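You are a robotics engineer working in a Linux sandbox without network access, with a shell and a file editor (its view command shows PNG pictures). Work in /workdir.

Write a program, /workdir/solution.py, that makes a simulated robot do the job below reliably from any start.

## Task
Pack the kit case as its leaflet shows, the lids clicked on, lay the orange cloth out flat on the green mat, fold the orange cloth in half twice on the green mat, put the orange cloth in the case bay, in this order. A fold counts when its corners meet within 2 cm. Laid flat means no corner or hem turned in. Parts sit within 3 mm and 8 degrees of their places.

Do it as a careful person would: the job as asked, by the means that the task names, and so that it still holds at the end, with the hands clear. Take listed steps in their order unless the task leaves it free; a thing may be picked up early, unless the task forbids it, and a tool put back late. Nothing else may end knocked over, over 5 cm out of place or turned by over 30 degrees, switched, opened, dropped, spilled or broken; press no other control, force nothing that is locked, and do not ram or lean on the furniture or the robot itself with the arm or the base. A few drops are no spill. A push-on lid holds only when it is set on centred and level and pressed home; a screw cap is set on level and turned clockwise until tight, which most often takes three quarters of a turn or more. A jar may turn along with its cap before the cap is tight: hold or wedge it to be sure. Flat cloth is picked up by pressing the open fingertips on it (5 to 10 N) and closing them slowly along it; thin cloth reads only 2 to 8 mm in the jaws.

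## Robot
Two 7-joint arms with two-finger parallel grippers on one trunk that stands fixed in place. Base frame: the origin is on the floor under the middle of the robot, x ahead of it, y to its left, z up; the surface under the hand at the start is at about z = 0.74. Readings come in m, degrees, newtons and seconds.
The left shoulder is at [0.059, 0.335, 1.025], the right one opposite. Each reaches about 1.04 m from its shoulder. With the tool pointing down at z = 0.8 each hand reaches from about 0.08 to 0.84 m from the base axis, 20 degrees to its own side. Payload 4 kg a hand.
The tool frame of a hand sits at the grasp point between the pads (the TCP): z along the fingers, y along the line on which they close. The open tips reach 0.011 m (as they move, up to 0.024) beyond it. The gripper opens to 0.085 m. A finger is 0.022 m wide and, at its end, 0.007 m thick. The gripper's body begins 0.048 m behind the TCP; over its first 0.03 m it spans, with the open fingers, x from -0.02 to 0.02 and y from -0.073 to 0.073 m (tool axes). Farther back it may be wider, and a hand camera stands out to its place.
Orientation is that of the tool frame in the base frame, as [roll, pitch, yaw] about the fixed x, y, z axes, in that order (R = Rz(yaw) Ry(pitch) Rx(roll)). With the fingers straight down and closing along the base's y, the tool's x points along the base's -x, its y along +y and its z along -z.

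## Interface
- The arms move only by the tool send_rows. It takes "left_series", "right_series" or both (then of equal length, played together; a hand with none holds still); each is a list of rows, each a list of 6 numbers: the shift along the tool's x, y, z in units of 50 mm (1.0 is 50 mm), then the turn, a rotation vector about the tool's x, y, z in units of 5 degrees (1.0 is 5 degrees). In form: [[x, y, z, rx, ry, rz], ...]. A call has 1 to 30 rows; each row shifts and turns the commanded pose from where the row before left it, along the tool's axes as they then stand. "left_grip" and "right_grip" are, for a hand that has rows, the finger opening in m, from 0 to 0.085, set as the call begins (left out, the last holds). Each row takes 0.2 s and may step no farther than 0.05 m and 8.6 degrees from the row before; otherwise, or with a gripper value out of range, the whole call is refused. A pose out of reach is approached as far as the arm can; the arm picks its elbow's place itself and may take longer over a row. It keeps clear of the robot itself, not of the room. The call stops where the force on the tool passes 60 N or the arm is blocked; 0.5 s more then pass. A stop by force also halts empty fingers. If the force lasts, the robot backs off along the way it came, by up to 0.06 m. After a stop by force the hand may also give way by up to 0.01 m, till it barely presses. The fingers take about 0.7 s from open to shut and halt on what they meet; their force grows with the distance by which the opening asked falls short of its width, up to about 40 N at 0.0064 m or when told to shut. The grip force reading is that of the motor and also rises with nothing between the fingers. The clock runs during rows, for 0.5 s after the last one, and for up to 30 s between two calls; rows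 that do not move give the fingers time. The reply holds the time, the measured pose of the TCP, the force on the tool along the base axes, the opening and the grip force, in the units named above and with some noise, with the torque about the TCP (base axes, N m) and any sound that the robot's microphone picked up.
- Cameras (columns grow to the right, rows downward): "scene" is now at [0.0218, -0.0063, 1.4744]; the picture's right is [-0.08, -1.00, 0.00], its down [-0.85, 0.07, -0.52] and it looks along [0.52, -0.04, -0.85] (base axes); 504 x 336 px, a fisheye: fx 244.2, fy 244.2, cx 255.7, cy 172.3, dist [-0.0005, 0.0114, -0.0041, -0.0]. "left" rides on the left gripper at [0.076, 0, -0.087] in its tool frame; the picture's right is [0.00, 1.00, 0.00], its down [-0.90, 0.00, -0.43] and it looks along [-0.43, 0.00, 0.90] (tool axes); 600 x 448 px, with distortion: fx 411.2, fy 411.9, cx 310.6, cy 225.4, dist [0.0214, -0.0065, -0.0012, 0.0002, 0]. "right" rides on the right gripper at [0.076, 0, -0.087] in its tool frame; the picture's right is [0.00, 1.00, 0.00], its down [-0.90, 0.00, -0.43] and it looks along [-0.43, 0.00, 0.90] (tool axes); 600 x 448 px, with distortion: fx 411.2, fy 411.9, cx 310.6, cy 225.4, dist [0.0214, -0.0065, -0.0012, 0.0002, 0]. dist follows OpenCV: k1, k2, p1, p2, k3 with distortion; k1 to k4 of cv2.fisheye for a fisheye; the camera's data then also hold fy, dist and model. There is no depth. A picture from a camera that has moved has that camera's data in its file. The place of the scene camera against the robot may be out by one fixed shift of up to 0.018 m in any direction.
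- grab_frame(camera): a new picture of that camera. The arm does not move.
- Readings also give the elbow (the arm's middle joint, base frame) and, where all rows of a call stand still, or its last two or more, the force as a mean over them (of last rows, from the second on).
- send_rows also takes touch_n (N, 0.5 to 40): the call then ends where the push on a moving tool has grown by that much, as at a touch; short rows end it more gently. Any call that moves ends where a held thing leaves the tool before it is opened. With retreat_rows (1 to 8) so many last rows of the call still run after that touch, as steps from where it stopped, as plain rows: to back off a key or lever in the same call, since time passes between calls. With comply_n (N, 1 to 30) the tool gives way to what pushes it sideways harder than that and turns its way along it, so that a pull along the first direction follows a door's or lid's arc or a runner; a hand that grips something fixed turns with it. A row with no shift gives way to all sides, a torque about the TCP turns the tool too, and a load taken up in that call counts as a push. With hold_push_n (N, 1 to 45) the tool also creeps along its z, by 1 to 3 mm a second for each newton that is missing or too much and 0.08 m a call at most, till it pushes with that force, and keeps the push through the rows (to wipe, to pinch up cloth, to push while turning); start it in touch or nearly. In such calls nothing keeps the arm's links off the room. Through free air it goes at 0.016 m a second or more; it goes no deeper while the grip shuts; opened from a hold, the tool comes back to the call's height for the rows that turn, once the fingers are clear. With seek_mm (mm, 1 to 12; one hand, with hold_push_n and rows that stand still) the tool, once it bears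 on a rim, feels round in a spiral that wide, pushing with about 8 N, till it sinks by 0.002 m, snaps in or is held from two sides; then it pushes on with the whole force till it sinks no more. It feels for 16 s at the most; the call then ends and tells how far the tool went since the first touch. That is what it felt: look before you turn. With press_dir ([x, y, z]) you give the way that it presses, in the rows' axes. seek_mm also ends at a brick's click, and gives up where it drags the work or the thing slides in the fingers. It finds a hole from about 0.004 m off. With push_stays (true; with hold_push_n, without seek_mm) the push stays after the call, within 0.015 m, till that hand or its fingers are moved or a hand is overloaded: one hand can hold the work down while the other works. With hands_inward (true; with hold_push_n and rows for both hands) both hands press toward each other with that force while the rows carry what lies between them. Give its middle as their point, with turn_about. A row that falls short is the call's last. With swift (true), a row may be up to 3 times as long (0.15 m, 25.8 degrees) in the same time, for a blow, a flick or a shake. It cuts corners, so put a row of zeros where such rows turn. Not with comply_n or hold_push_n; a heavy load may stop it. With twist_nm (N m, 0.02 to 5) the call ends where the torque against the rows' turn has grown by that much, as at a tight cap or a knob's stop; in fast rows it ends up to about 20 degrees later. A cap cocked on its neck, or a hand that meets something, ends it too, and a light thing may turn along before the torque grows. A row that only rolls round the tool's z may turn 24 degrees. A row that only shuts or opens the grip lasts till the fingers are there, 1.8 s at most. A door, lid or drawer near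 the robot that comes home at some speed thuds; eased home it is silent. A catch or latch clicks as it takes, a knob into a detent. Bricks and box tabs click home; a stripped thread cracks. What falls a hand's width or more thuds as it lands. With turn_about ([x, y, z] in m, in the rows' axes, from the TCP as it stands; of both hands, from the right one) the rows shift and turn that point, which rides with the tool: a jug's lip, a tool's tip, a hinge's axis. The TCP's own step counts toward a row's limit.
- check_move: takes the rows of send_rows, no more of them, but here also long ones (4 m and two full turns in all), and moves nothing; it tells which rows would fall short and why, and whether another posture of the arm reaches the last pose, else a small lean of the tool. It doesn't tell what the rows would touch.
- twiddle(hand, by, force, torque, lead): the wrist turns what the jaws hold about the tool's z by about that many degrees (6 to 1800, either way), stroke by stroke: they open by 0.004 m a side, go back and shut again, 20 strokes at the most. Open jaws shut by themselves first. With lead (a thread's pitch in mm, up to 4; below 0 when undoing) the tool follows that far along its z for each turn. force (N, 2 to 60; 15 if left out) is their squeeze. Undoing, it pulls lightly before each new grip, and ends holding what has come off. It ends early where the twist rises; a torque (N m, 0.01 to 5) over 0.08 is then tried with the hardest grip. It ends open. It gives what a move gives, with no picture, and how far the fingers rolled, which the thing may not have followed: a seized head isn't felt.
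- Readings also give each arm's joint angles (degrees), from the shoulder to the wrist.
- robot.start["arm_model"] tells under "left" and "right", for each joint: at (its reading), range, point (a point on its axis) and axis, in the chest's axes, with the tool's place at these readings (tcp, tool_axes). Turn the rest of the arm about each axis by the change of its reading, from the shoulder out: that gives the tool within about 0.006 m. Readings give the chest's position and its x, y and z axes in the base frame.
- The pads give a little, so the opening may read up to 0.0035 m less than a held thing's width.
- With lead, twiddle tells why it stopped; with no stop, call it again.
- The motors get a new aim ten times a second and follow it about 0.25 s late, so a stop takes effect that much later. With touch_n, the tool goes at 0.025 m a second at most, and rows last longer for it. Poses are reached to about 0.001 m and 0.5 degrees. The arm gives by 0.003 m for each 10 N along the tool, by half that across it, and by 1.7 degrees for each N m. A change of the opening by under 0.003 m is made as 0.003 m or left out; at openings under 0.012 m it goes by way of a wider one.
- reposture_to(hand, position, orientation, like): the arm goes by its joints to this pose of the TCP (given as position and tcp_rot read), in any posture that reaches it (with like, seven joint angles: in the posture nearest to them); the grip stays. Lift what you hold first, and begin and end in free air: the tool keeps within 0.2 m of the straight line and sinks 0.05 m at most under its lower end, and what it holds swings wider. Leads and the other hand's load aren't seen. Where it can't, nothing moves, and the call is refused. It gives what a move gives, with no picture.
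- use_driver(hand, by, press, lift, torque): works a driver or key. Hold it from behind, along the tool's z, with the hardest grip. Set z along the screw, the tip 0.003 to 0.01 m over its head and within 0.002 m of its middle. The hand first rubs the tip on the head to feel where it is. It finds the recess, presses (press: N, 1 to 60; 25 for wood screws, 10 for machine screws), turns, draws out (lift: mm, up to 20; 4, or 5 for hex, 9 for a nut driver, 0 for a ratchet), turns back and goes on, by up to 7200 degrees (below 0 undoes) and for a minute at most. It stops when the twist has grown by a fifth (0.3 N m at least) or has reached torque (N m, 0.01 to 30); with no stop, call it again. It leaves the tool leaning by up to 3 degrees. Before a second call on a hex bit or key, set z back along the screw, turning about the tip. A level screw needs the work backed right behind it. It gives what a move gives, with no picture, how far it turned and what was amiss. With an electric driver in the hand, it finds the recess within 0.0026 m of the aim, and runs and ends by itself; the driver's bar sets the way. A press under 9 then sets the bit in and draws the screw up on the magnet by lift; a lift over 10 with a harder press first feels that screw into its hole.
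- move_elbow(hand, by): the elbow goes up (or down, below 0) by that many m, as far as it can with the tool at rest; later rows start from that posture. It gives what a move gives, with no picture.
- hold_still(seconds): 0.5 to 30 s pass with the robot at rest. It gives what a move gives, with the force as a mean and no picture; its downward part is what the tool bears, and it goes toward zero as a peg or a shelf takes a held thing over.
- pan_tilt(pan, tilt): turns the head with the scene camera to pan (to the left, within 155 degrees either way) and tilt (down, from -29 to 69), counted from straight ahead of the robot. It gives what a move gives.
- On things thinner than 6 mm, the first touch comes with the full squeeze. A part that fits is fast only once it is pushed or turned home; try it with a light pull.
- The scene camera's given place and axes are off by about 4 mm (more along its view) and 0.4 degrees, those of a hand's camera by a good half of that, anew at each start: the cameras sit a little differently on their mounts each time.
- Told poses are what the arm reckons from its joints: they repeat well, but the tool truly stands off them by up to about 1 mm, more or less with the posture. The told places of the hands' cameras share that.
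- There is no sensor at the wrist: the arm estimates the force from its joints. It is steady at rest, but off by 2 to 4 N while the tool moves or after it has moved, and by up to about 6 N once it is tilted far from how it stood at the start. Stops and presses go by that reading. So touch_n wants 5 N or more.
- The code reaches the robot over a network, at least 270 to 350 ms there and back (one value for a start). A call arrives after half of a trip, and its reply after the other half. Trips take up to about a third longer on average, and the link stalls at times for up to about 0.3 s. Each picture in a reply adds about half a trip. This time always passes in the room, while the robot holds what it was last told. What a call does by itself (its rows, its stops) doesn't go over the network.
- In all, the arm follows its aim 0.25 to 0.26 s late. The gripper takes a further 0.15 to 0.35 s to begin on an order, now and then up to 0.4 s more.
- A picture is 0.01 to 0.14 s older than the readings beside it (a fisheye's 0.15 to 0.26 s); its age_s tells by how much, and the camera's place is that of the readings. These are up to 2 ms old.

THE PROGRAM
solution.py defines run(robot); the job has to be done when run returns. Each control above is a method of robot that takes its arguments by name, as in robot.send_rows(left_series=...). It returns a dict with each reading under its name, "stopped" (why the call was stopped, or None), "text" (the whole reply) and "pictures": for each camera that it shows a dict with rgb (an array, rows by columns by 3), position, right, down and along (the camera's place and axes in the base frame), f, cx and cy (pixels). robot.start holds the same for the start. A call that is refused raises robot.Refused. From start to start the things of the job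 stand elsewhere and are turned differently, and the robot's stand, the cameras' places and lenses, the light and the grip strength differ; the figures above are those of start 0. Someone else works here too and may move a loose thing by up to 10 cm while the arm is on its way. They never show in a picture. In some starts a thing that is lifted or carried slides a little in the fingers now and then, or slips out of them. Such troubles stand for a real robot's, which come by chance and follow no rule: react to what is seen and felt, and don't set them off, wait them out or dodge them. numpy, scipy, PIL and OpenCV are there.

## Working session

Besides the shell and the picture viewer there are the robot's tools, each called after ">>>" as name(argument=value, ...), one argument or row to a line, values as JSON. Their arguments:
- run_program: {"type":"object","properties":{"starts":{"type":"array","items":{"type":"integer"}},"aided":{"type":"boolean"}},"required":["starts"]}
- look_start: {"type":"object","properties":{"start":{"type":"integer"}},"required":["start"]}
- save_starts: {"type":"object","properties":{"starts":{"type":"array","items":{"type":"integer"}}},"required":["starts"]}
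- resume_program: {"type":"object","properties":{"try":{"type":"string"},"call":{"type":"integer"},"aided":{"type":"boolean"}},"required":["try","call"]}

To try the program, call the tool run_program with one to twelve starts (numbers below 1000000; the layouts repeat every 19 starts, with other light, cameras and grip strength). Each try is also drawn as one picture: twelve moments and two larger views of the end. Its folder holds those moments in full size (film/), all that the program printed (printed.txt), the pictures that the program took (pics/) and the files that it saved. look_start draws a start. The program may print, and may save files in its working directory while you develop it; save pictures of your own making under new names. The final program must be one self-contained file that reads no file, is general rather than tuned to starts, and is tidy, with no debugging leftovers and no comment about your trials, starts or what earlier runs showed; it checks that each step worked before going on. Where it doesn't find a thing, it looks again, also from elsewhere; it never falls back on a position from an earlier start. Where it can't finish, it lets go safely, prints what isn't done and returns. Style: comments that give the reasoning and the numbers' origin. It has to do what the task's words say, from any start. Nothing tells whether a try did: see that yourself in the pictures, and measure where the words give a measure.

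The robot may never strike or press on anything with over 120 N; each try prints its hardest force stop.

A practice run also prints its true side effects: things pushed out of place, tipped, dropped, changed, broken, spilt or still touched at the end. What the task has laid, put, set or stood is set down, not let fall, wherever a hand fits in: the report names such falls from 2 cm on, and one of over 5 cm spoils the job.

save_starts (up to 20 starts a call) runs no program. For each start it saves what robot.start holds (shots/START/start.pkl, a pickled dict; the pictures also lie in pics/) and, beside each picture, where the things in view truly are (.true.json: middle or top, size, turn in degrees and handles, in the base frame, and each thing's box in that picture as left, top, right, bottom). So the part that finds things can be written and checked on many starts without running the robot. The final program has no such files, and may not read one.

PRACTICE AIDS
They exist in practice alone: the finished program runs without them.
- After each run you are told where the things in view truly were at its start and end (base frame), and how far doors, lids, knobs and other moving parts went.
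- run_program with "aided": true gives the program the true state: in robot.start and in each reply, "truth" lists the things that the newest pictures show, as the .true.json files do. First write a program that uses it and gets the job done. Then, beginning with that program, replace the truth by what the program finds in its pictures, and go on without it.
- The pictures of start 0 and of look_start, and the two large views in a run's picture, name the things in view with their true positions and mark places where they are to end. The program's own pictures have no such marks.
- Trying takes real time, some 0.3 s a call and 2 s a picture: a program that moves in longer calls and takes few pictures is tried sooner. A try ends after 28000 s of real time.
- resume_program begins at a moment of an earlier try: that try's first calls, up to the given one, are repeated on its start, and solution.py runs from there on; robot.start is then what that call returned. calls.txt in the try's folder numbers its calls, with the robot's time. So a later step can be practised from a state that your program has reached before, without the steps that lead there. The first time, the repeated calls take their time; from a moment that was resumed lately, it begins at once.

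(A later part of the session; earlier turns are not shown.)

```bash
cd /workdir && cat src/40_cloth.py
```

```text
# ---------------------------------------------------------------------------------- handling the cloth

JAWS = 0.046                                # less cloth between the pads may be too stiff to buckle up
TIP_JAWS = 0.036                            # at a corner the outer finger ploughs the tip up
BITE = 0.029                                # corner to inner pad; under 26 mm the tip only slides
PRESS = 7                                   # newtons on the cloth while the jaws close
INSET = 0.016                               # hem to the middle of a finger, which is 22 mm wide
NARROW = CLOTH[0] / 4 - 0.020               # half the spacing of the hands on the folded cloth
CAMERAS_OUT = {'left': 270, 'right': -270}  # hands side by side, jaws closing along x
CAMERAS_AHEAD = {'left': 180, 'right': -180}    # jaws closing along the line between the hands


class Cloth:
    """Spreads, folds and stows the cloth.  All three use one move: pinch it at two points, let it
    hang from them so that its own weight straightens it, and lay it down trailing behind them.
    """

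    def __init__(self, arms, eyes, mat, case):
        self.arms, self.eyes, self.mat, self.case = arms, eyes, mat, case
        self.edge = mat[0] - MAT[0] / 2 - 0.015         # the bench ends just before the mat
        self.plan = Plan((self.edge, mat[1] - 0.32), mat + vec(0.30, 0.32), 0.001)
        self.missed = []

    # ---- looking

    def outline(self, views, plan):
        return Outline(views, [view.colour('cloth') * ~self.case.covers(view) for view in views], plan)

    def look(self):
        """From over the mat, and from further places while some or all of the cloth is out of view."""
        self.arms.rise(HANDS, 0.82)
        self.arms.move({'left': self.arms.rest('left'), 'right': self.eyes.above('right', self.mat)},
                       dict.fromkeys(HANDS, WIDE), speed=0.24, settle=1)
        views, outline = [self.eyes.look('right')], None
        for shift in ((-0.12, -0.12), (-0.12, 0.12), (0.08, 0)):
            place = self.mat + shift
            with contextlib.suppress(Trouble):
                outline = self.outline(views, self.plan)
                hidden = outline.points[outline.cut_off & (outline.points[:, 0] > self.edge + 0.005)]
                if not len(hidden):
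                    break
                place = np.clip(hidden[len(hidden) // 2], self.mat - 0.12, self.mat + 0.12)
            views.append(self.eyes.overhead('right', place))
        return outline or self.outline(views, self.plan)

    def on_mat(self, sheet):
        corners = sheet.xy + turned(rectangle(sheet.size), sheet.yaw)
        return (abs(corners - self.mat) < MAT / 2).all()

    def lies_as(self, sheet, size, flaw):
        return self.on_mat(sheet) and sheet.flaw < flaw and abs(sheet.size - size).max() < 0.008

    # ---- moves

    def holds(self, hand):
        """Empty jaws shut to nothing.  A pinched ridge reads 1.6 mm or more; a mere hem reads
        less, and slips.
        """
        return 0.0014 < self.arms.width(hand) < 0.02

    def press_on(self, spots, opening):
        self.arms.move({hand: shifted(p, z=0.018) for hand, p in spots.items()},
                       dict.fromkeys(spots, opening), speed=0.12)
        for hand, p in spots.items():
            self.arms.go(hand, shifted(p, z=-0.01), speed=0.025, touch_n=5)

    def pick_up(self, hands):
        self.arms.move({hand: shifted(self.arms.pose(hand), z=0.015) for hand in hands}, speed=0.05)
        say('GRIP', [self.arms.width(hand) for hand in hands])
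        self.check_hold(hands)

    def check_hold(self, hands):
        for hand in hands:
            if not self.holds(hand):
                raise Trouble(f'the {hand} hand does not hold the cloth')

    def pinch(self, spots, opening=JAWS):
        """The slow closing under pressure leaves the grip loose, so the last of it is a plain one."""
        self.press_on(spots, opening)
        self.arms.hold(dict.fromkeys(spots, 0.009), 2, hold_push_n=PRESS)
        self.arms.hold(dict.fromkeys(spots, 0), 2)
        self.pick_up(spots)

    def pinch_across(self, xy, half, across, tilt=0, opening=JAWS, yaws=CAMERAS_OUT):
        """Pinch at both ends of a line.  The hands come in wide apart, to pass each other."""
        self.arms.move({hand: reachable(hand, p) for hand, p in
                        self.pair(xy, 0.90, half + 0.035, across, tilt, yaws).items()},
                       dict.fromkeys(HANDS, opening), speed=0.24)
        spots = {hand: reachable(hand, p, along=heading(across))
                 for hand, p in self.pair(xy, TABLE, half, across, tilt, yaws).items()}
        self.arms.move({hand: shifted(p, z=0.06) for hand, p in spots.items()})
        self.pinch(spots, opening)

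    def let_go(self, opening=0.03, onward=(0.01, 0), hands=HANDS):
        arms = self.arms
        arms.hold(dict.fromkeys(hands, opening), 2)
        arms.move({hand: reachable(hand, shifted(arms.pose(hand), onward, 0.075)) for hand in hands}, speed=0.1)

    @staticmethod
    def pair(xy, z, half, across=90, tilt=0, yaws=CAMERAS_OUT):
        """The hands at the ends of a level bar that points from the right one to the left one.

        They turn with the bar, and tilt away from each other to make room for their wrists.
        """
        way = heading(across)
        return {hand: pose(xy + SIDE[hand] * half * way, z, yaws[hand] + across - 90, -SIDE[hand] * lean * way)
                for hand, lean in zip(HANDS, np.broadcast_to(tilt, 2))}

    def carry(self, *stops, speed=0.15, settle=0, **options):
        """Through these pairs of poses.  The bar turns about its middle, so it keeps its length."""
        def as_bar(pair):
            left, right = pair['left'], pair['right']
            span = left[:2] - right[:2]
            return vec(*(left + right)[:2] / 2, 90 + wrap(bearing(span) - 90), norm(span) / 2, *left[2:], *right[2:])

        def as_pair(bar):
            end = bar[3] * heading(bar[2])
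            return {'left': reachable('left', vec(*bar[:2] + end, *bar[4:8])),
                    'right': reachable('right', vec(*bar[:2] - end, *bar[8:]))}

        path = [{hand: self.arms.pose(hand) for hand in HANDS}]
        for first, last in itertools.pairwise(map(as_bar, path + list(stops))):
            fine = [as_pair(first + share * (last - first)) for share in np.linspace(0, 1, 7)]
            count = max(sum(rows_between(a[hand], b[hand], speed) for a, b in itertools.pairwise(fine))
                        for hand in HANDS)
            path += [as_pair(first + share * (last - first))
                     for share in np.linspace(0, 1, max(int(np.ceil(count)), 1) + 1)[1:]]
        path = path[1:] + path[-1:] * settle
        return self.arms.play({hand: [pair[hand] for pair in path] for hand in HANDS}, **options)

    @staticmethod
    def slope(start, end, top, bottom):
        """Places and heights for laying down what hangs.  The caller makes the way about 7 cm
        longer than the cloth, so that it trails and stays straight.
        """
        return [(end + left * (start - end), bottom + (top - bottom) * left ** 1.15)
                for left in np.linspace(1, 0, 9)]

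    def draw_over_edge(self, y, half, hang, end, tilt=10, yaws=CAMERAS_OUT, low=0.765):
        """Hang the cloth before the bench and draw it up over the edge, which strokes it flat."""
        def at(x, z):
            return self.pair(vec(self.edge + x, y), z, half, 90, tilt, yaws)

        self.check_hold(HANDS)
        self.carry(at(-0.04, TABLE + hang + 0.015))
        self.carry(at(-0.04, min(TABLE + hang / 3, 0.85)), at(0.035, low + 0.013), speed=0.14)
        self.carry(at(end - 0.015, low), speed=0.12)

    def slide(self, first, last):
        """Shut fingertips grip the cloth better than the mat does, so it goes along with them."""
        spots = {hand: reachable(hand, p) for hand, p in first.items()}
        self.arms.move({hand: reachable(hand, shifted(p, z=0.07)) for hand, p in first.items()},
                       dict.fromkeys(HANDS, 0.0))
        self.press_on(spots, 0.0)
        self.arms.play({hand: [self.arms.pose(hand)] * 2 for hand in HANDS}, hold_push_n=PRESS + 1)
        self.carry(last, speed=0.05, hold_push_n=PRESS + 1)
        self.arms.rise(HANDS, 0.80, speed=0.1)

    # ---- spreading

    @staticmethod
    def grip_on(hand, corner, whole):
        """Where to pinch a corner, and with what opening.

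        Best is its very tip, closing along the bisector with the outer finger on the mat; further
        in there may be more layers.  Both fingers have to touch, so the hand can lean only about
        the line on which they close.  Where that does not reach, or the tip was missed, both
        fingers go on the cloth.
        """
        def upright(depth, turn):
            yaw = 180 * SIDE[hand] + wrap(CAMERAS_OUT[hand] + corner.inward + turn - 180)
            p = pose(corner.xy + depth * heading(corner.inward), TABLE, yaw)
            if yaw_room(hand, p) < 20:
                p[3] -= 180 * np.sign(p[3] - 180 * SIDE[hand])
            return reachable(hand, p, along=heading(p[3]))

        choices = [] if whole else [(upright(BITE - TIP_JAWS / 2, 0), TIP_JAWS)]
        choices += [(upright(0.034, turn), JAWS) for turn in (0, 30, -30, 60, -60, 90)]
        return min(choices, key=lambda choice: max(norm(choice[0][4:]), 12))

    def choose_corners(self, outline, laid):
        """The two points most likely to be the ends of one side, one for each hand."""
        corners = [corner for corner in outline.corners() if self.case.distance(corner.xy) > 0.03]
        if len(corners) < 2:
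            raise Trouble('the cloth shows no two corners')
        if laid:
            # What hung lowest came over the edge last, and the lowest point is always a corner.
            corners.sort(key=lambda corner: corner.xy[0])
            corners[0] = corners[0]._replace(score=0.5 + corners[0].score / 2)

        @functools.cache
        def promise(hand, index):
            corner = corners[index]
            misses = sum(norm(corner.xy - place) < 0.025 for place in self.missed)
            lean = norm(reachable(hand, pose(corner.xy, TABLE, 0))[4:])
            return corner.score * 0.4 ** misses / (1 + (lean / 22) ** 4)

        def worth(indices):
            left, right = (corners[index] for index in indices)
            line = outline.between(left, right)
            length, run, notch = line[-1, 0], len(line) * 0.001, line[:, 1].max()
            across = wrap(bearing(left.xy - right.xy) - 75)
            # The hands need room, and neither arm can reach over the other.
            value = promise('left', indices[0]) * promise('right', indices[1])
            value /= (1 + (across / 80) ** 8) * (1 + (0.105 / length) ** 12)
            if length > 0.93 * run and any(-0.04 < length - side < 0.01 for side in CLOTH):
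                return 2 * value
            # A long way round passes another corner, and at a notch two different hems cross.
            return value / (1 + (run / 0.28) ** 4) / (1 + (notch / 0.05) ** 2)

        best = max(itertools.permutations(range(len(corners)), 2), key=worth)
        say('PAIR', [(corners[i].xy.round(3), round(corners[i].inward), round(corners[i].score, 2)) for i in best], round(worth(best), 2))
        return {hand: corners[index] for hand, index in zip(HANDS, best)}

    def take_corner(self, hand, corner):
        """Look at the corner from close by, since each pinch draws the cloth along.  Gives it as seen."""
        for whole in (False, True):
            grip, opening = self.grip_on(hand, corner, whole)
            self.arms.rise([hand], TABLE + 0.06)
            view = self.eyes.look_from(hand, shifted(grip, z=0.07), opening)
            near = self.outline([view], Plan(corner.xy - 0.09, corner.xy + 0.09, 0.0005)).corners()
            near = [(found.score / (1 + (norm(found.xy - corner.xy) / 0.025) ** 2), found) for found in near]
            likeness, found = max(near, key=lambda entry: entry[0], default=(0, None))
            if likeness < 0.08:
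                break
            corner = found
            say('CORNER', hand, corner.xy.round(4), round(corner.inward), round(corner.score, 2))
            grip, opening = self.grip_on(hand, corner, whole)
            with contextlib.suppress(Trouble):
                self.pinch({hand: grip}, opening)
                return corner
            self.let_go(hands=[hand])
        self.missed.append(corner.xy)
        raise Trouble(f'the {hand} hand did not get its corner')

    def spread(self, corners):
        """Take two corners, pull the hem between them taut and lay the cloth from the edge on."""
        arms = self.arms

        def span():
            return arms.pose('left')[:2] - arms.pose('right')[:2]

        corners['right'] = self.take_corner('right', corners['right'])
        here = arms.pose('right')
        toward = corners['left'].xy - here[:2]
        # To make room the hand leans away; a step aside would drag the other corner along.
        lean = np.interp(norm(toward), [0.13, 0.28], [38, 0]) * unit(unit(toward) + vec(0, 0.5))
        arms.go('right', reachable('right', pose(here[:2], here[2], here[3], lean)))
        corners['left'] = self.take_corner('left', corners['left'])
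        self.missed = []
        # The outer fingers should face the robot, so that the tips land on top of the cloth and
        # not under it; but a twist of over 60 degrees would fold the side hems in.
        turn = wrap(90 - bearing(span()))
        yaws = {hand: arms.pose(hand)[3] + turn - np.clip(wrap(corners[hand].inward + turn), -60, 60)
                for hand in HANDS}
        yaws = {hand: SIDE[hand] * np.clip(SIDE[hand] * yaws[hand], 60, 275) for hand in HANDS}
        middle, half = vec(self.edge + 0.12, self.mat[1]), norm(span()) / 2

        def aloft(half):
            return self.pair(middle, TABLE + CLOTH[0] + 0.015, half, 90, 14, yaws)

        self.carry({hand: shifted(arms.pose(hand), z=0.07) for hand in HANDS},
                   aloft(max(half - 0.003, 0.075)), settle=1)
        self.check_hold(HANDS)
        self.carry(aloft(norm(CLOTH) / 2 - 0.012), speed=0.015, touch_n=5)
        half = norm(span()) / 2 - 0.001
        say('SPAN', round(2 * half, 3), [arms.width(hand) for hand in HANDS], [round(y) for y in yaws.values()])
        # The wider it is held, the less of it hangs: the long side, down to 21 cm from a diagonal.
        end = 0.03 + np.interp(2 * half, [CLOTH[1] + 0.02, norm(CLOTH)], [CLOTH[0], 0.23])
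        self.draw_over_edge(middle[1], half, CLOTH[0], end, 10, yaws)
        # Let go under tension, it would jump.
        self.carry(self.pair(vec(self.edge + end, middle[1]), TABLE + 0.008, 0.98 * half, 90, 10, yaws),
                   speed=0.1, settle=1)
        self.let_go()

    def turn(self, xy, angle):
        """Turn the cloth about its middle and bring that to the mat's, by 100 degrees at the most."""
        angle = np.clip(angle, -100, 100)
        self.slide(*(self.pair(middle, TABLE + 0.001, 0.105, 90 + share * angle, 0, CAMERAS_AHEAD)
                     for middle, share in ((xy, -0.5), (self.mat - vec(0.02, 0), 0.5))))

    def smooth(self, hem):
        """Lay the cloth once more, held by a side that lies whole and faces the robot.

        The bench's edge scrapes open whatever was turned in at the other end.  What stands beyond
        the pinches would now stay turned in.  So the cloth is lifted again and laid toward the
        robot, and the hands open past the edge, where that flap drops; then they slide it back.
        """
        depth, back = 0.045, 0.12
        hang, half = hem.size[0] - depth, hem.size[1] / 2 - INSET
        end, top = vec(self.edge - 0.015, self.mat[1]), TABLE + hang + 0.01
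        start = end + vec(hang + 0.07, 0)
        self.pinch_across(hem.xy + depth * heading(hem.inward), half, hem.inward + 90)
        self.carry(self.pair(end + vec(0.12, 0), top - 0.05, half))
        self.draw_over_edge(end[1], half, hang, hang + 0.06, 0, low=0.78)
        self.carry(self.pair(start, top + 0.02, half), settle=5)
        self.check_hold(HANDS)
        self.carry(*(self.pair(xy, z, half) for xy, z in self.slope(start, end, top, 0.755)), speed=0.1)
        self.let_go(onward=(0, 0))
        self.slide(*(self.pair(end + vec(hang - depth + x, 0), TABLE + 0.001, half - 0.01) for x in (0, back)))

    # ---- folding

    def fold_once(self, sheet):
        """Lifted by its middle the cloth hangs in two equal halves.  It is laid down crosswise, so
        that the hands can stand side by side for the second fold.
        """
        hang, half, yaws = CLOTH[0] / 2, CLOTH[1] / 2 - INSET, {'left': 270, 'right': -90}
        self.pinch_across(sheet.xy, half, sheet.yaw + 90, yaws=yaws)
        top, turn = TABLE + hang + 0.01, bearing(self.mat) + 25
        way = heading(turn + 90)
        end = vec(self.edge + 0.18, self.mat[1] + 0.05) + way * hang / 2
        start = end - way * (hang + 0.07)
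        self.carry(self.pair(sheet.xy, top + 0.025, half, sheet.yaw + 90, 0, yaws),
                   self.pair(start, top + 0.02, half, turn, 0, yaws), settle=5)
        self.check_hold(HANDS)
        self.carry(*(self.pair(xy, z, half, turn, 0, yaws) for xy, z in self.slope(start, end, top, 0.75)[1:]),
                   speed=0.1)
        self.let_go(0.02, 0.01 * way)

    def fold_again(self, sheet):
        hang, half, tilt = CLOTH[1] / 2, 0.063, (20, 0)
        across = 45 + wrap(sheet.yaw + 45, 180)
        self.pinch_across(sheet.xy + 0.003 * heading(across), half, across, tilt, 0.05)
        self.carry(self.pair(sheet.xy, TABLE + hang + 0.03, half, across, tilt))
        y = self.mat[1] + 0.06
        self.draw_over_edge(y, half, hang, 0.21)
        self.carry(self.pair(vec(self.edge + 0.21, y), 0.753, half, tilt=10), speed=0.1, settle=1)
        self.let_go(0.02)

    # ---- stowing

    def take_folded(self, sheet):
        """Take all four layers by the far edge, which is the fold.

        A pinch from both sides would lift the top layers only.  So the near fingers pin the pile
        down and stay, while the far ones plough under its edge: the hands follow the closing.
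        """
        arms, across = self.arms, 90 + wrap(sheet.yaw - 90, 180)
        way, opening = heading(across - 90), 0.040
        xy = sheet.xy + way * (sheet.size[1] / 2 - 0.034 + opening / 2)
        spots = {hand: reachable(hand, p - vec(0, 0, 0, 0, *2 * way), along=heading(across))
                 for hand, p in self.pair(xy, TABLE, NARROW, across, 6).items()}
        arms.move({hand: reachable(hand, p) for hand, p in self.pair(xy, 0.90, NARROW + 0.04, across, 10).items()},
                  dict.fromkeys(HANDS, opening), speed=0.24)
        arms.move({hand: shifted(p, z=0.06) for hand, p in spots.items()})
        self.press_on(spots, opening)
        arms.play({hand: [arms.pose(hand)] * 3 for hand in HANDS}, hold_push_n=PRESS)
        for width in np.linspace(opening, 0, 6)[1:]:
            arms.play({hand: [shifted(arms.pose(hand), -way * opening / 10)] for hand in HANDS},
                      dict.fromkeys(HANDS, width))
        self.pick_up(HANDS)
        self.carry(self.pair(xy, 0.93, NARROW, across, 6))

    def stow(self, sheet):
        """Draw the folded cloth in over the lids, as over the bench's edge before."""
        self.take_folded(sheet)

        def at(x, z):
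            return self.pair(self.case.at(vec(x, -0.004)), z, NARROW, 90 + self.case.yaw, 6)

        self.carry(at(-0.145, 0.93))
        self.carry(at(-0.14, 0.86), at(-0.10, 0.825), at(-0.04, 0.815), speed=0.1)
        self.carry(at(0.0, 0.79), at(0.035, 0.765), at(0.067, 0.757), speed=0.06, settle=1)
        self.let_go()
        self.arms.park(['right'])
        self.eyes.overhead('left', self.case.xy, WIDE)
        say('BAY')

    def put_down(self):
        """Whatever hangs in a hand is laid on the mat before the fingers open."""
        arms = self.arms
        holding = [hand for hand in HANDS if 0.0005 < arms.width(hand) < 0.015]
        if holding and max(arms.pose(hand)[2] for hand in holding) > 0.785:
            half = max(norm(arms.pose('left')[:2] - arms.pose('right')[:2]) / 2, NARROW)
            yaws = {hand: arms.pose(hand)[3] for hand in HANDS}
            arms.rise(HANDS, 1.0)
            self.carry(self.pair(self.mat - vec(0.08, 0), 1.0, half, 90, 10, yaws),
                       self.pair(self.mat + vec(0.08, 0), 0.76, half, 90, 10, yaws))
        self.let_go()

    def finish(self):
        """Look, and do the step that comes after what is seen; a failed one is thereby repeated."""
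        folds = smoothings = lays = 0
        for _ in range(20):
            outline = self.look()
            sheet = outline.sheet()
            # After a laying the near side is the one that the edge has stroked.
            hem = max(outline.hems(), key=lambda hem: hem.score + (abs(hem.inward) < 40), default=None)
            say('SHEET', round(outline.area / CLOTH.prod(), 3), sheet.xy.round(4), round(sheet.yaw, 1), sheet.size.round(4), round(sheet.flaw, 4), hem and (round(hem.inward), hem.size[1], round(hem.score, 2)))
            try:
                if folds == 2 and self.lies_as(sheet, CLOTH / 2, 0.016):
                    return self.stow(sheet)
                if folds and self.lies_as(sheet, vec(CLOTH[1], CLOTH[0] / 2), 0.016):
                    self.fold_again(sheet)
                    folds = 2
                    continue
                if folds or smoothings == 2 and sheet.flaw > .009 or lays == 5: raise SystemExit('dev stop')
                folds = 0
                if abs(sheet.size - CLOTH).max() < 0.008 and sheet.flaw < 0.009:
                    if abs(sheet.yaw) < 20 and self.on_mat(sheet):
                        self.fold_once(sheet)
                        folds, smoothings = 1, 0
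                    else:
                        self.turn(sheet.xy, -sheet.yaw)
                elif hem and smoothings < 2:
                    if abs(hem.inward) < 25:
                        smoothings += 1
                        self.smooth(hem)
                    else:
                        self.turn(outline.middle, -hem.inward)
                else:
                    smoothings = 0
                    self.spread(self.choose_corners(outline, lays > 0))
                    lays += 1
            except Trouble as trouble:
                say('TROUBLE', trouble)
                self.put_down()
        raise Trouble('the cloth does not come right')
```

```bash
cd /workdir && cat src/20_vision.py src/28_eyes.py
```

```text
# ---------------------------------------------------------------------------------- pictures
# A colour is (hue, half width of its hue band, least saturation), with room for a colour cast.

COLOURS = {'red': (-2, 11, 0.45), 'yellow': (45, 10, 0.55), 'blue': (224, 25, 0.40),
           'green': (148, 35, 0.18), 'cloth': (19, 13, 0.36), 'wood': (24, 16, 0.30),
           'dark': (15, 13, 0.25)}
GRID = 0.05                                 # pitch of the lines printed on the mat
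MAT = vec(0.46, 0.41)


def finger_reach(width):
    """How far the fingertips stand beyond the TCP: they swing on 57 mm links."""
    return TIP - 0.057 * (1 - np.cos(np.arcsin((width / 2 - 0.005) / 0.057)))


class View:
    """A picture and its camera.  fix is a shift and a turn of the camera along its own axes."""

    def __init__(self, picture, fix=np.zeros(6)):
        self.rgb = np.ascontiguousarray(picture['rgb'], np.uint8)
        self.told = vec(*picture['position']), np.array(
            [picture[axis] for axis in ('right', 'down', 'along')], float).T
        self.focal = vec(picture['f'], picture.get('fy', picture['f']))
        self.centre = vec(picture['cx'], picture['cy'])
        self.dist = vec(*picture.get('dist', [0] * 5))
        self.fisheye = picture.get('model') == 'fisheye'
        self.smooth = cv2.GaussianBlur(self.rgb.astype(np.float32) / 255, (0, 0), 0.7)
        self.hue, self.saturation, self.value = cv2.split(
            cv2.cvtColor(self.smooth, cv2.COLOR_RGB2HSV))
        self.clear = np.ones(self.value.shape, np.uint8)
        self.correct(fix)

    def correct(self, fix):
        origin, axes = self.told
        self.origin = origin + axes @ fix[:3]
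        self.axes = axes @ Rotation.from_rotvec(fix[3:]).as_matrix()

    def hide_fingers(self, tcp, axes, width):
        """Mark what the hand's own fingers cover: each pad and the links that widen behind it."""
        reach, inner = finger_reach(width), width / 2

        def box(half, across, along):
            return list(itertools.product((-half, half), across, along))

        pad = box(0.012, (inner + 0.0005, inner + 0.009), (reach + 0.001, reach - 0.039))
        knuckle = box(0.014, (inner + 0.006, inner + 0.021), (reach - 0.022, reach - 0.045))
        links = box(0.021, (0.03, inner + 0.04), (-0.045, -0.055))
        for corners, side in itertools.product((pad, pad[2:4] + pad[6:] + knuckle, knuckle + links), (1, -1)):
            pixels = self.pixels(tcp + vec(*corners) * (1, side, 1) @ axes.T)
            cv2.fillConvexPoly(self.clear, cv2.convexHull(pixels.round().astype(np.int32)), 0)

    def pixels(self, points):
        local = (points - self.origin) @ self.axes
        flat = local[..., :2] / np.maximum(local[..., 2:], 1e-3)
        flat = flat * np.minimum(1, (30 if self.fisheye else 1.6) / (norm(flat)[..., None] + 1e-9))
        x, y = flat[..., 0], flat[..., 1]
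        r2 = x * x + y * y + 1e-12
        if self.fisheye:
            angle = np.arctan(np.sqrt(r2))
            bent = angle * np.polyval([*self.dist[3::-1], 1], angle ** 2)
            return flat * (bent / np.sqrt(r2))[..., None] * self.focal + self.centre
        k1, k2, p1, p2, k3 = self.dist
        radial = 1 + r2 * (k1 + r2 * (k2 + r2 * k3))
        return np.stack([x * radial + 2 * p1 * x * y + p2 * (r2 + 2 * x * x),
                         y * radial + 2 * p2 * x * y + p1 * (r2 + 2 * y * y)], -1) \
            * self.focal + self.centre

    def rays(self, pixels):
        """Directions in the camera's own axes."""
        flat = ((np.asarray(pixels, float) - self.centre) / self.focal).reshape(-1, 1, 2)
        straighten = cv2.fisheye.undistortPoints if self.fisheye else cv2.undistortPoints
        return at_height(straighten(flat, np.eye(3), self.dist).reshape(-1, 2), 1.0)

    def hit(self, rays, z=TABLE):
        """Where rays meet the level z."""
        ways = rays @ self.axes.T
        return self.origin[:2] + ways[:, :2] * ((z - self.origin[2]) / np.minimum(ways[:, 2], -1e-3))[:, None]

    def colour(self, name):
        hue, band, least = COLOURS[name]
        return ((abs(wrap(self.hue - hue)) < band) & (self.saturation > least)
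                & (self.value > 0.08) & (self.clear > 0)).astype(np.uint8)

    def gradients(self):
        """The colour gradient's squares and product, summed over the three channels."""
        soft = cv2.GaussianBlur(self.smooth, (0, 0), 0.7)
        gy, gx = np.gradient(soft, axis=(0, 1)) / (soft.max(2, keepdims=True) + 0.15)
        return np.stack([(gx * gx).sum(2), (gx * gy).sum(2), (gy * gy).sum(2)], -1) \
            * self.clear[..., None]

    def edge(self, pixels, normals):
        """How clear an edge runs across each normal, 0 to 1; grain alone gives about 0.2."""
        nx, ny = normals.T
        weights = np.stack([nx * nx, 2 * nx * ny, ny * ny], -1).astype(np.float32)
        square = (self.sample(self.gradients, pixels) * weights).sum(-1)
        slope = np.sqrt(np.maximum(square, 0))
        return slope / (slope + 0.025)

    def sees(self, points):
        return self.sample(self.clear, self.pixels(points).reshape(1, -1, 2))[0] > 0.9

    @staticmethod
    def sample(image, pixels):
        """The image at those pixels (an array of rows by columns by 2); zero outside it."""
        return cv2.remap(image.astype(np.float32), pixels.astype(np.float32), None, cv2.INTER_LINEAR)


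class Plan:
    """A raster over the bench: rows run along x, columns along y."""

    def __init__(self, low, high, step):
        self.low, self.step = vec(*low), step
        self.xy = np.stack(np.meshgrid(*(np.arange(a, b, step) for a, b in zip(low, high)),
                                       indexing='ij'), -1)

    def of(self, view, image, z=TABLE):
        return view.sample(image, view.pixels(at_height(self.xy, z)))

    def place(self, points):
        """From OpenCV's (column, row) to the base frame."""
        return self.low + self.step * np.asarray(points, float)[..., ::-1]

    def cell(self, xy):
        return ((np.asarray(xy) - self.low) / self.step)[..., ::-1]

    def disc(self, radius):
        size = 2 * int(round(radius / self.step)) + 1
        return cv2.getStructuringElement(cv2.MORPH_ELLIPSE, (size, size))

    def best(self, score):
        index = np.unravel_index(np.argmax(score), score.shape)
        return self.xy[index], score[index]


def grid_rays(view):
    """Rays through the middles of the mat's pale lines, found as ridges of brightness."""
    mat = cv2.morphologyEx(view.colour('green'), cv2.MORPH_CLOSE, np.ones((5, 5)))
    mat = cv2.erode(mat, np.ones((11, 11)), borderValue=0) > 0
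    level = cv2.GaussianBlur(np.log(view.smooth.mean(2) + 0.02), (0, 0), 1.2)
    gy, gx = np.gradient(level)
    (gxy, gxx), gyy = np.gradient(gx), np.gradient(gy, axis=0)
    bend = (gxx + gyy) / 2 - np.hypot((gxx - gyy) / 2, gxy) - 1e-9
    across = 0.5 * np.arctan2(2 * gxy, gxx - gyy) + np.pi / 2
    offset = -(gx * np.cos(across) + gy * np.sin(across)) / bend
    if not mat.any():
        return np.zeros((0, 3))
    rows, columns = np.nonzero(mat & (abs(offset) < 0.6) & (bend < 0.4 * np.percentile(bend[mat], 2)))
    shift = offset[rows, columns, None] * heading(np.degrees(across[rows, columns])).T
    pixels = np.stack([columns, rows], 1) + shift
    return view.rays(pixels[::max(len(pixels) // 700, 1)])


def calibrate(views):
    """How a hand's camera really sits on its mount.

    The grid lies still while the hand turns, so there is one shift and turn of the camera that
    makes all views agree on it.  The prior is the stated 2 to 3 mm and quarter of a degree.
    """
    rays = [grid_rays(view) for view in views]
    points = np.concatenate([view.hit(r) for view, r in zip(views, rays)])
    if len(points) < 300:
        raise Trouble("the mat's grid is not in view")
    middle = points.mean(0)

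    def beat(angle):
        return np.exp(2j * np.pi * turned(points - middle, -angle) / GRID).mean(0)

    angle = max(np.arange(-45, 45, 0.5), key=lambda a: abs(beat(a)).sum())
    guess = np.r_[np.zeros(6), np.angle(beat(angle)) * GRID / 2 / np.pi, np.radians(angle)]

    def misfit(x):
        for view in views:
            view.correct(x[:6])
        seen = np.concatenate([view.hit(r) for view, r in zip(views, rays)])
        off = wrap(turned(seen - middle, -np.degrees(x[8])) - x[6:8], GRID)
        nearest = np.where(abs(off[:, 0]) < abs(off[:, 1]), off[:, 0], off[:, 1])
        return np.r_[nearest, x[:3] * 0.3, x[3:6] * 0.2]

    room = np.repeat([0.012, 0.02, 0.02], 3)
    bounds = guess - room, guess + room
    for loss, scale in (('soft_l1', 0.001), ('cauchy', 0.0004)):
        guess = least_squares(misfit, guess, bounds=bounds, loss=loss, f_scale=scale, x_scale=0.001).x
    if np.median(abs(misfit(guess))) > 0.001:
        raise Trouble("the views of the mat's grid do not agree")
    return guess[:6]


def strokes(corners, closed=True):
    """A line through the corners as pieces of about 4 mm, each given by its two ends."""
    corners = np.asarray(corners, float)
    pieces = []
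    for a, b in list(zip(corners, np.roll(corners, -1, 0)))[:None if closed else -1]:
        stops = np.linspace(a, b, max(round(norm(b - a) / 0.004), 1) + 1)
        pieces += zip(stops, stops[1:])
    return np.array(pieces)


def fit_edges(sights, moved, spans, steps):
    """Move a model till its edges lie on those in the pictures.

    sights pairs each view with the model's strokes in it; moved(points, values) places them.
    All values within the spans are tried, so that no single edge can catch the fit, and then
    twice more on finer steps.  Gives the values and the mean clearness of the edges.
    """
    best, steps = np.zeros(len(spans)), vec(*steps)
    counts = np.ceil(spans / steps)
    sights = [(view, lines[view.sees(lines.mean(1))]) for view, lines in sights]
    sights = [(view, lines) for view, lines in sights if len(lines)]
    if not sights:
        return best, 0.0
    for _ in range(3):
        trials = np.array(list(itertools.product(*(np.arange(-n, n + 1) for n in counts))))
        total = 0
        for view, lines in sights:
            ends = view.pixels(moved(lines, best))
            middle, run = ends.mean(1), ends[:, 1] - ends[:, 0]
            normals = run[:, ::-1] * (1, -1) / (norm(run)[:, None] + 1e-9)
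            rates = [view.pixels(moved(lines, best + step)).mean(1) - middle for step in np.diag(steps)]
            total = total + view.edge(middle + np.tensordot(trials, rates, 1), normals).sum(1)
        best = best + trials[np.argmax(total)] * steps
        steps, counts = steps / 3, [3] * len(steps)
    return best, total.max() / sum(len(lines) for _, lines in sights)


def rectangle(size):
    return np.array([(-1, -1), (1, -1), (1, 1), (-1, 1)]) * size / 2


def find_rectangle(views, colour, size, z, plan, yaws=(0,)):
    """Where a colour fills a rectangle and not the 3 cm round it: middle, yaw and a score to 1."""
    seen = sum(plan.of(view, view.clear, z) for view in views)
    votes = sum(plan.of(view, view.colour(colour), z) for view in views) - seen / 2
    share = votes / np.maximum(seen, 1)
    reach = int((norm(size) / 2 + 0.045) / plan.step)
    around = np.stack(np.mgrid[-reach:reach + 1, -reach:reach + 1], -1) * plan.step
    found = []
    for yaw in yaws:
        out = (abs(turned(around, -yaw)) - size / 2).max(-1)
        inside, band = out < 0, (out >= 0) & (out < 0.03)
        score = cv2.filter2D(share, -1, inside / inside.sum() - band / band.sum(),
                             borderType=cv2.BORDER_CONSTANT)
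        xy, value = plan.best(score)
        found.append((xy, yaw, value))
    return max(found, key=lambda entry: entry[2])


# ---------------------------------------------------------------------------------- looking

class Eyes:
    """Takes the pictures, with each hand's camera corrected once it has been calibrated."""

    def __init__(self, arms):
        self.arms = arms
        self.fix = {camera: np.zeros(6) for camera in (*HANDS, 'scene')}
        self.mounts = {hand: [] for hand in HANDS}

    def reading_offset(self, hand):
        """The pose readings stand up to 1 mm off the frame in which the camera's place is told.

        That offset is fixed in the room while the mount turns with the hand, so pictures at
        several yaws tell them apart.
        """
        model = [np.hstack([np.eye(3), axes]) for _, axes in self.mounts[hand]] + [0.5 * np.eye(3, 6)]
        told = [place for place, _ in self.mounts[hand]] + [np.zeros(3)]
        return np.linalg.lstsq(np.concatenate(model), np.concatenate(told), rcond=None)[0][:3]

    def look(self, camera):
        picture = dict(self.arms.call('grab_frame', camera=camera)['pictures'][camera])
        if camera not in HANDS:
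            return View(picture)
        tcp, axes = self.arms.frame(camera)
        self.mounts[camera].append((picture['position'] - tcp, axes))
        picture['position'] = picture['position'] - self.reading_offset(camera)
        view = View(picture, self.fix[camera])
        view.hide_fingers(tcp, axes, self.arms.width(camera))
        return view

    def look_from(self, hand, p, grip=None):
        self.arms.go(hand, reachable(hand, p), grip, settle=1)
        return self.look(hand)

    @staticmethod
    def above(hand, xy):
        """The camera 45 cm over xy; the hand leans by the camera's own 25 degrees to look straight down."""
        return reachable(hand, pose(xy - vec(0.022, 0), 1.06, 180 * SIDE[hand], (25, 0)))

    def overhead(self, hand, xy, grip=None):
        self.arms.rise([hand], 0.88)
        return self.look_from(hand, self.above(hand, xy), grip)

    def find_work(self):
        """The mat and the case, roughly, from the head's camera.  Both hands must be at rest."""
        bench = Plan((0.1, -0.9), (1.1, 0.9), 0.005)
        for pan, tilt in ((0, 55), (30, 50), (-30, 50)):
            self.arms.call('pan_tilt', pan=pan, tilt=tilt)
            view = self.look('scene')
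            mat, _, mat_score = find_rectangle([view], 'green', MAT, TABLE, bench)
            case, yaw, case_score = find_rectangle([view], 'wood', CASE, TABLE + 0.015, bench,
                                                   range(-40, 41, 5))
            if min(mat_score, case_score) > 0.4:
                return mat, Case(case, yaw), view
        raise Trouble('the mat and the case are nowhere to be seen')

    def calibrate(self, hand, mat):
        """One view of the mat from high up and three low ones with the hand turned.

        Gives the mat's middle as the first of them shows it.
        """
        side = SIDE[hand]
        views = [self.overhead(hand, mat, WIDE)]
        for z, yaw in ((0.93, 180), (0.87, 90), (0.87, 260)):
            views.append(self.look_from(hand, pose(mat + vec(-0.14, 0.08 * side), z, yaw * side)))
        try:
            self.fix[hand] = calibrate(views)
        except Trouble as trouble:
            print(f'The {hand} camera stays as told: {trouble}.')
        views[0].correct(self.fix[hand])
        self.arms.park([hand])
        return find_rectangle(views[:1], 'green', MAT, TABLE, Plan(mat - 0.36, mat + 0.36, 0.0025))[0]
```

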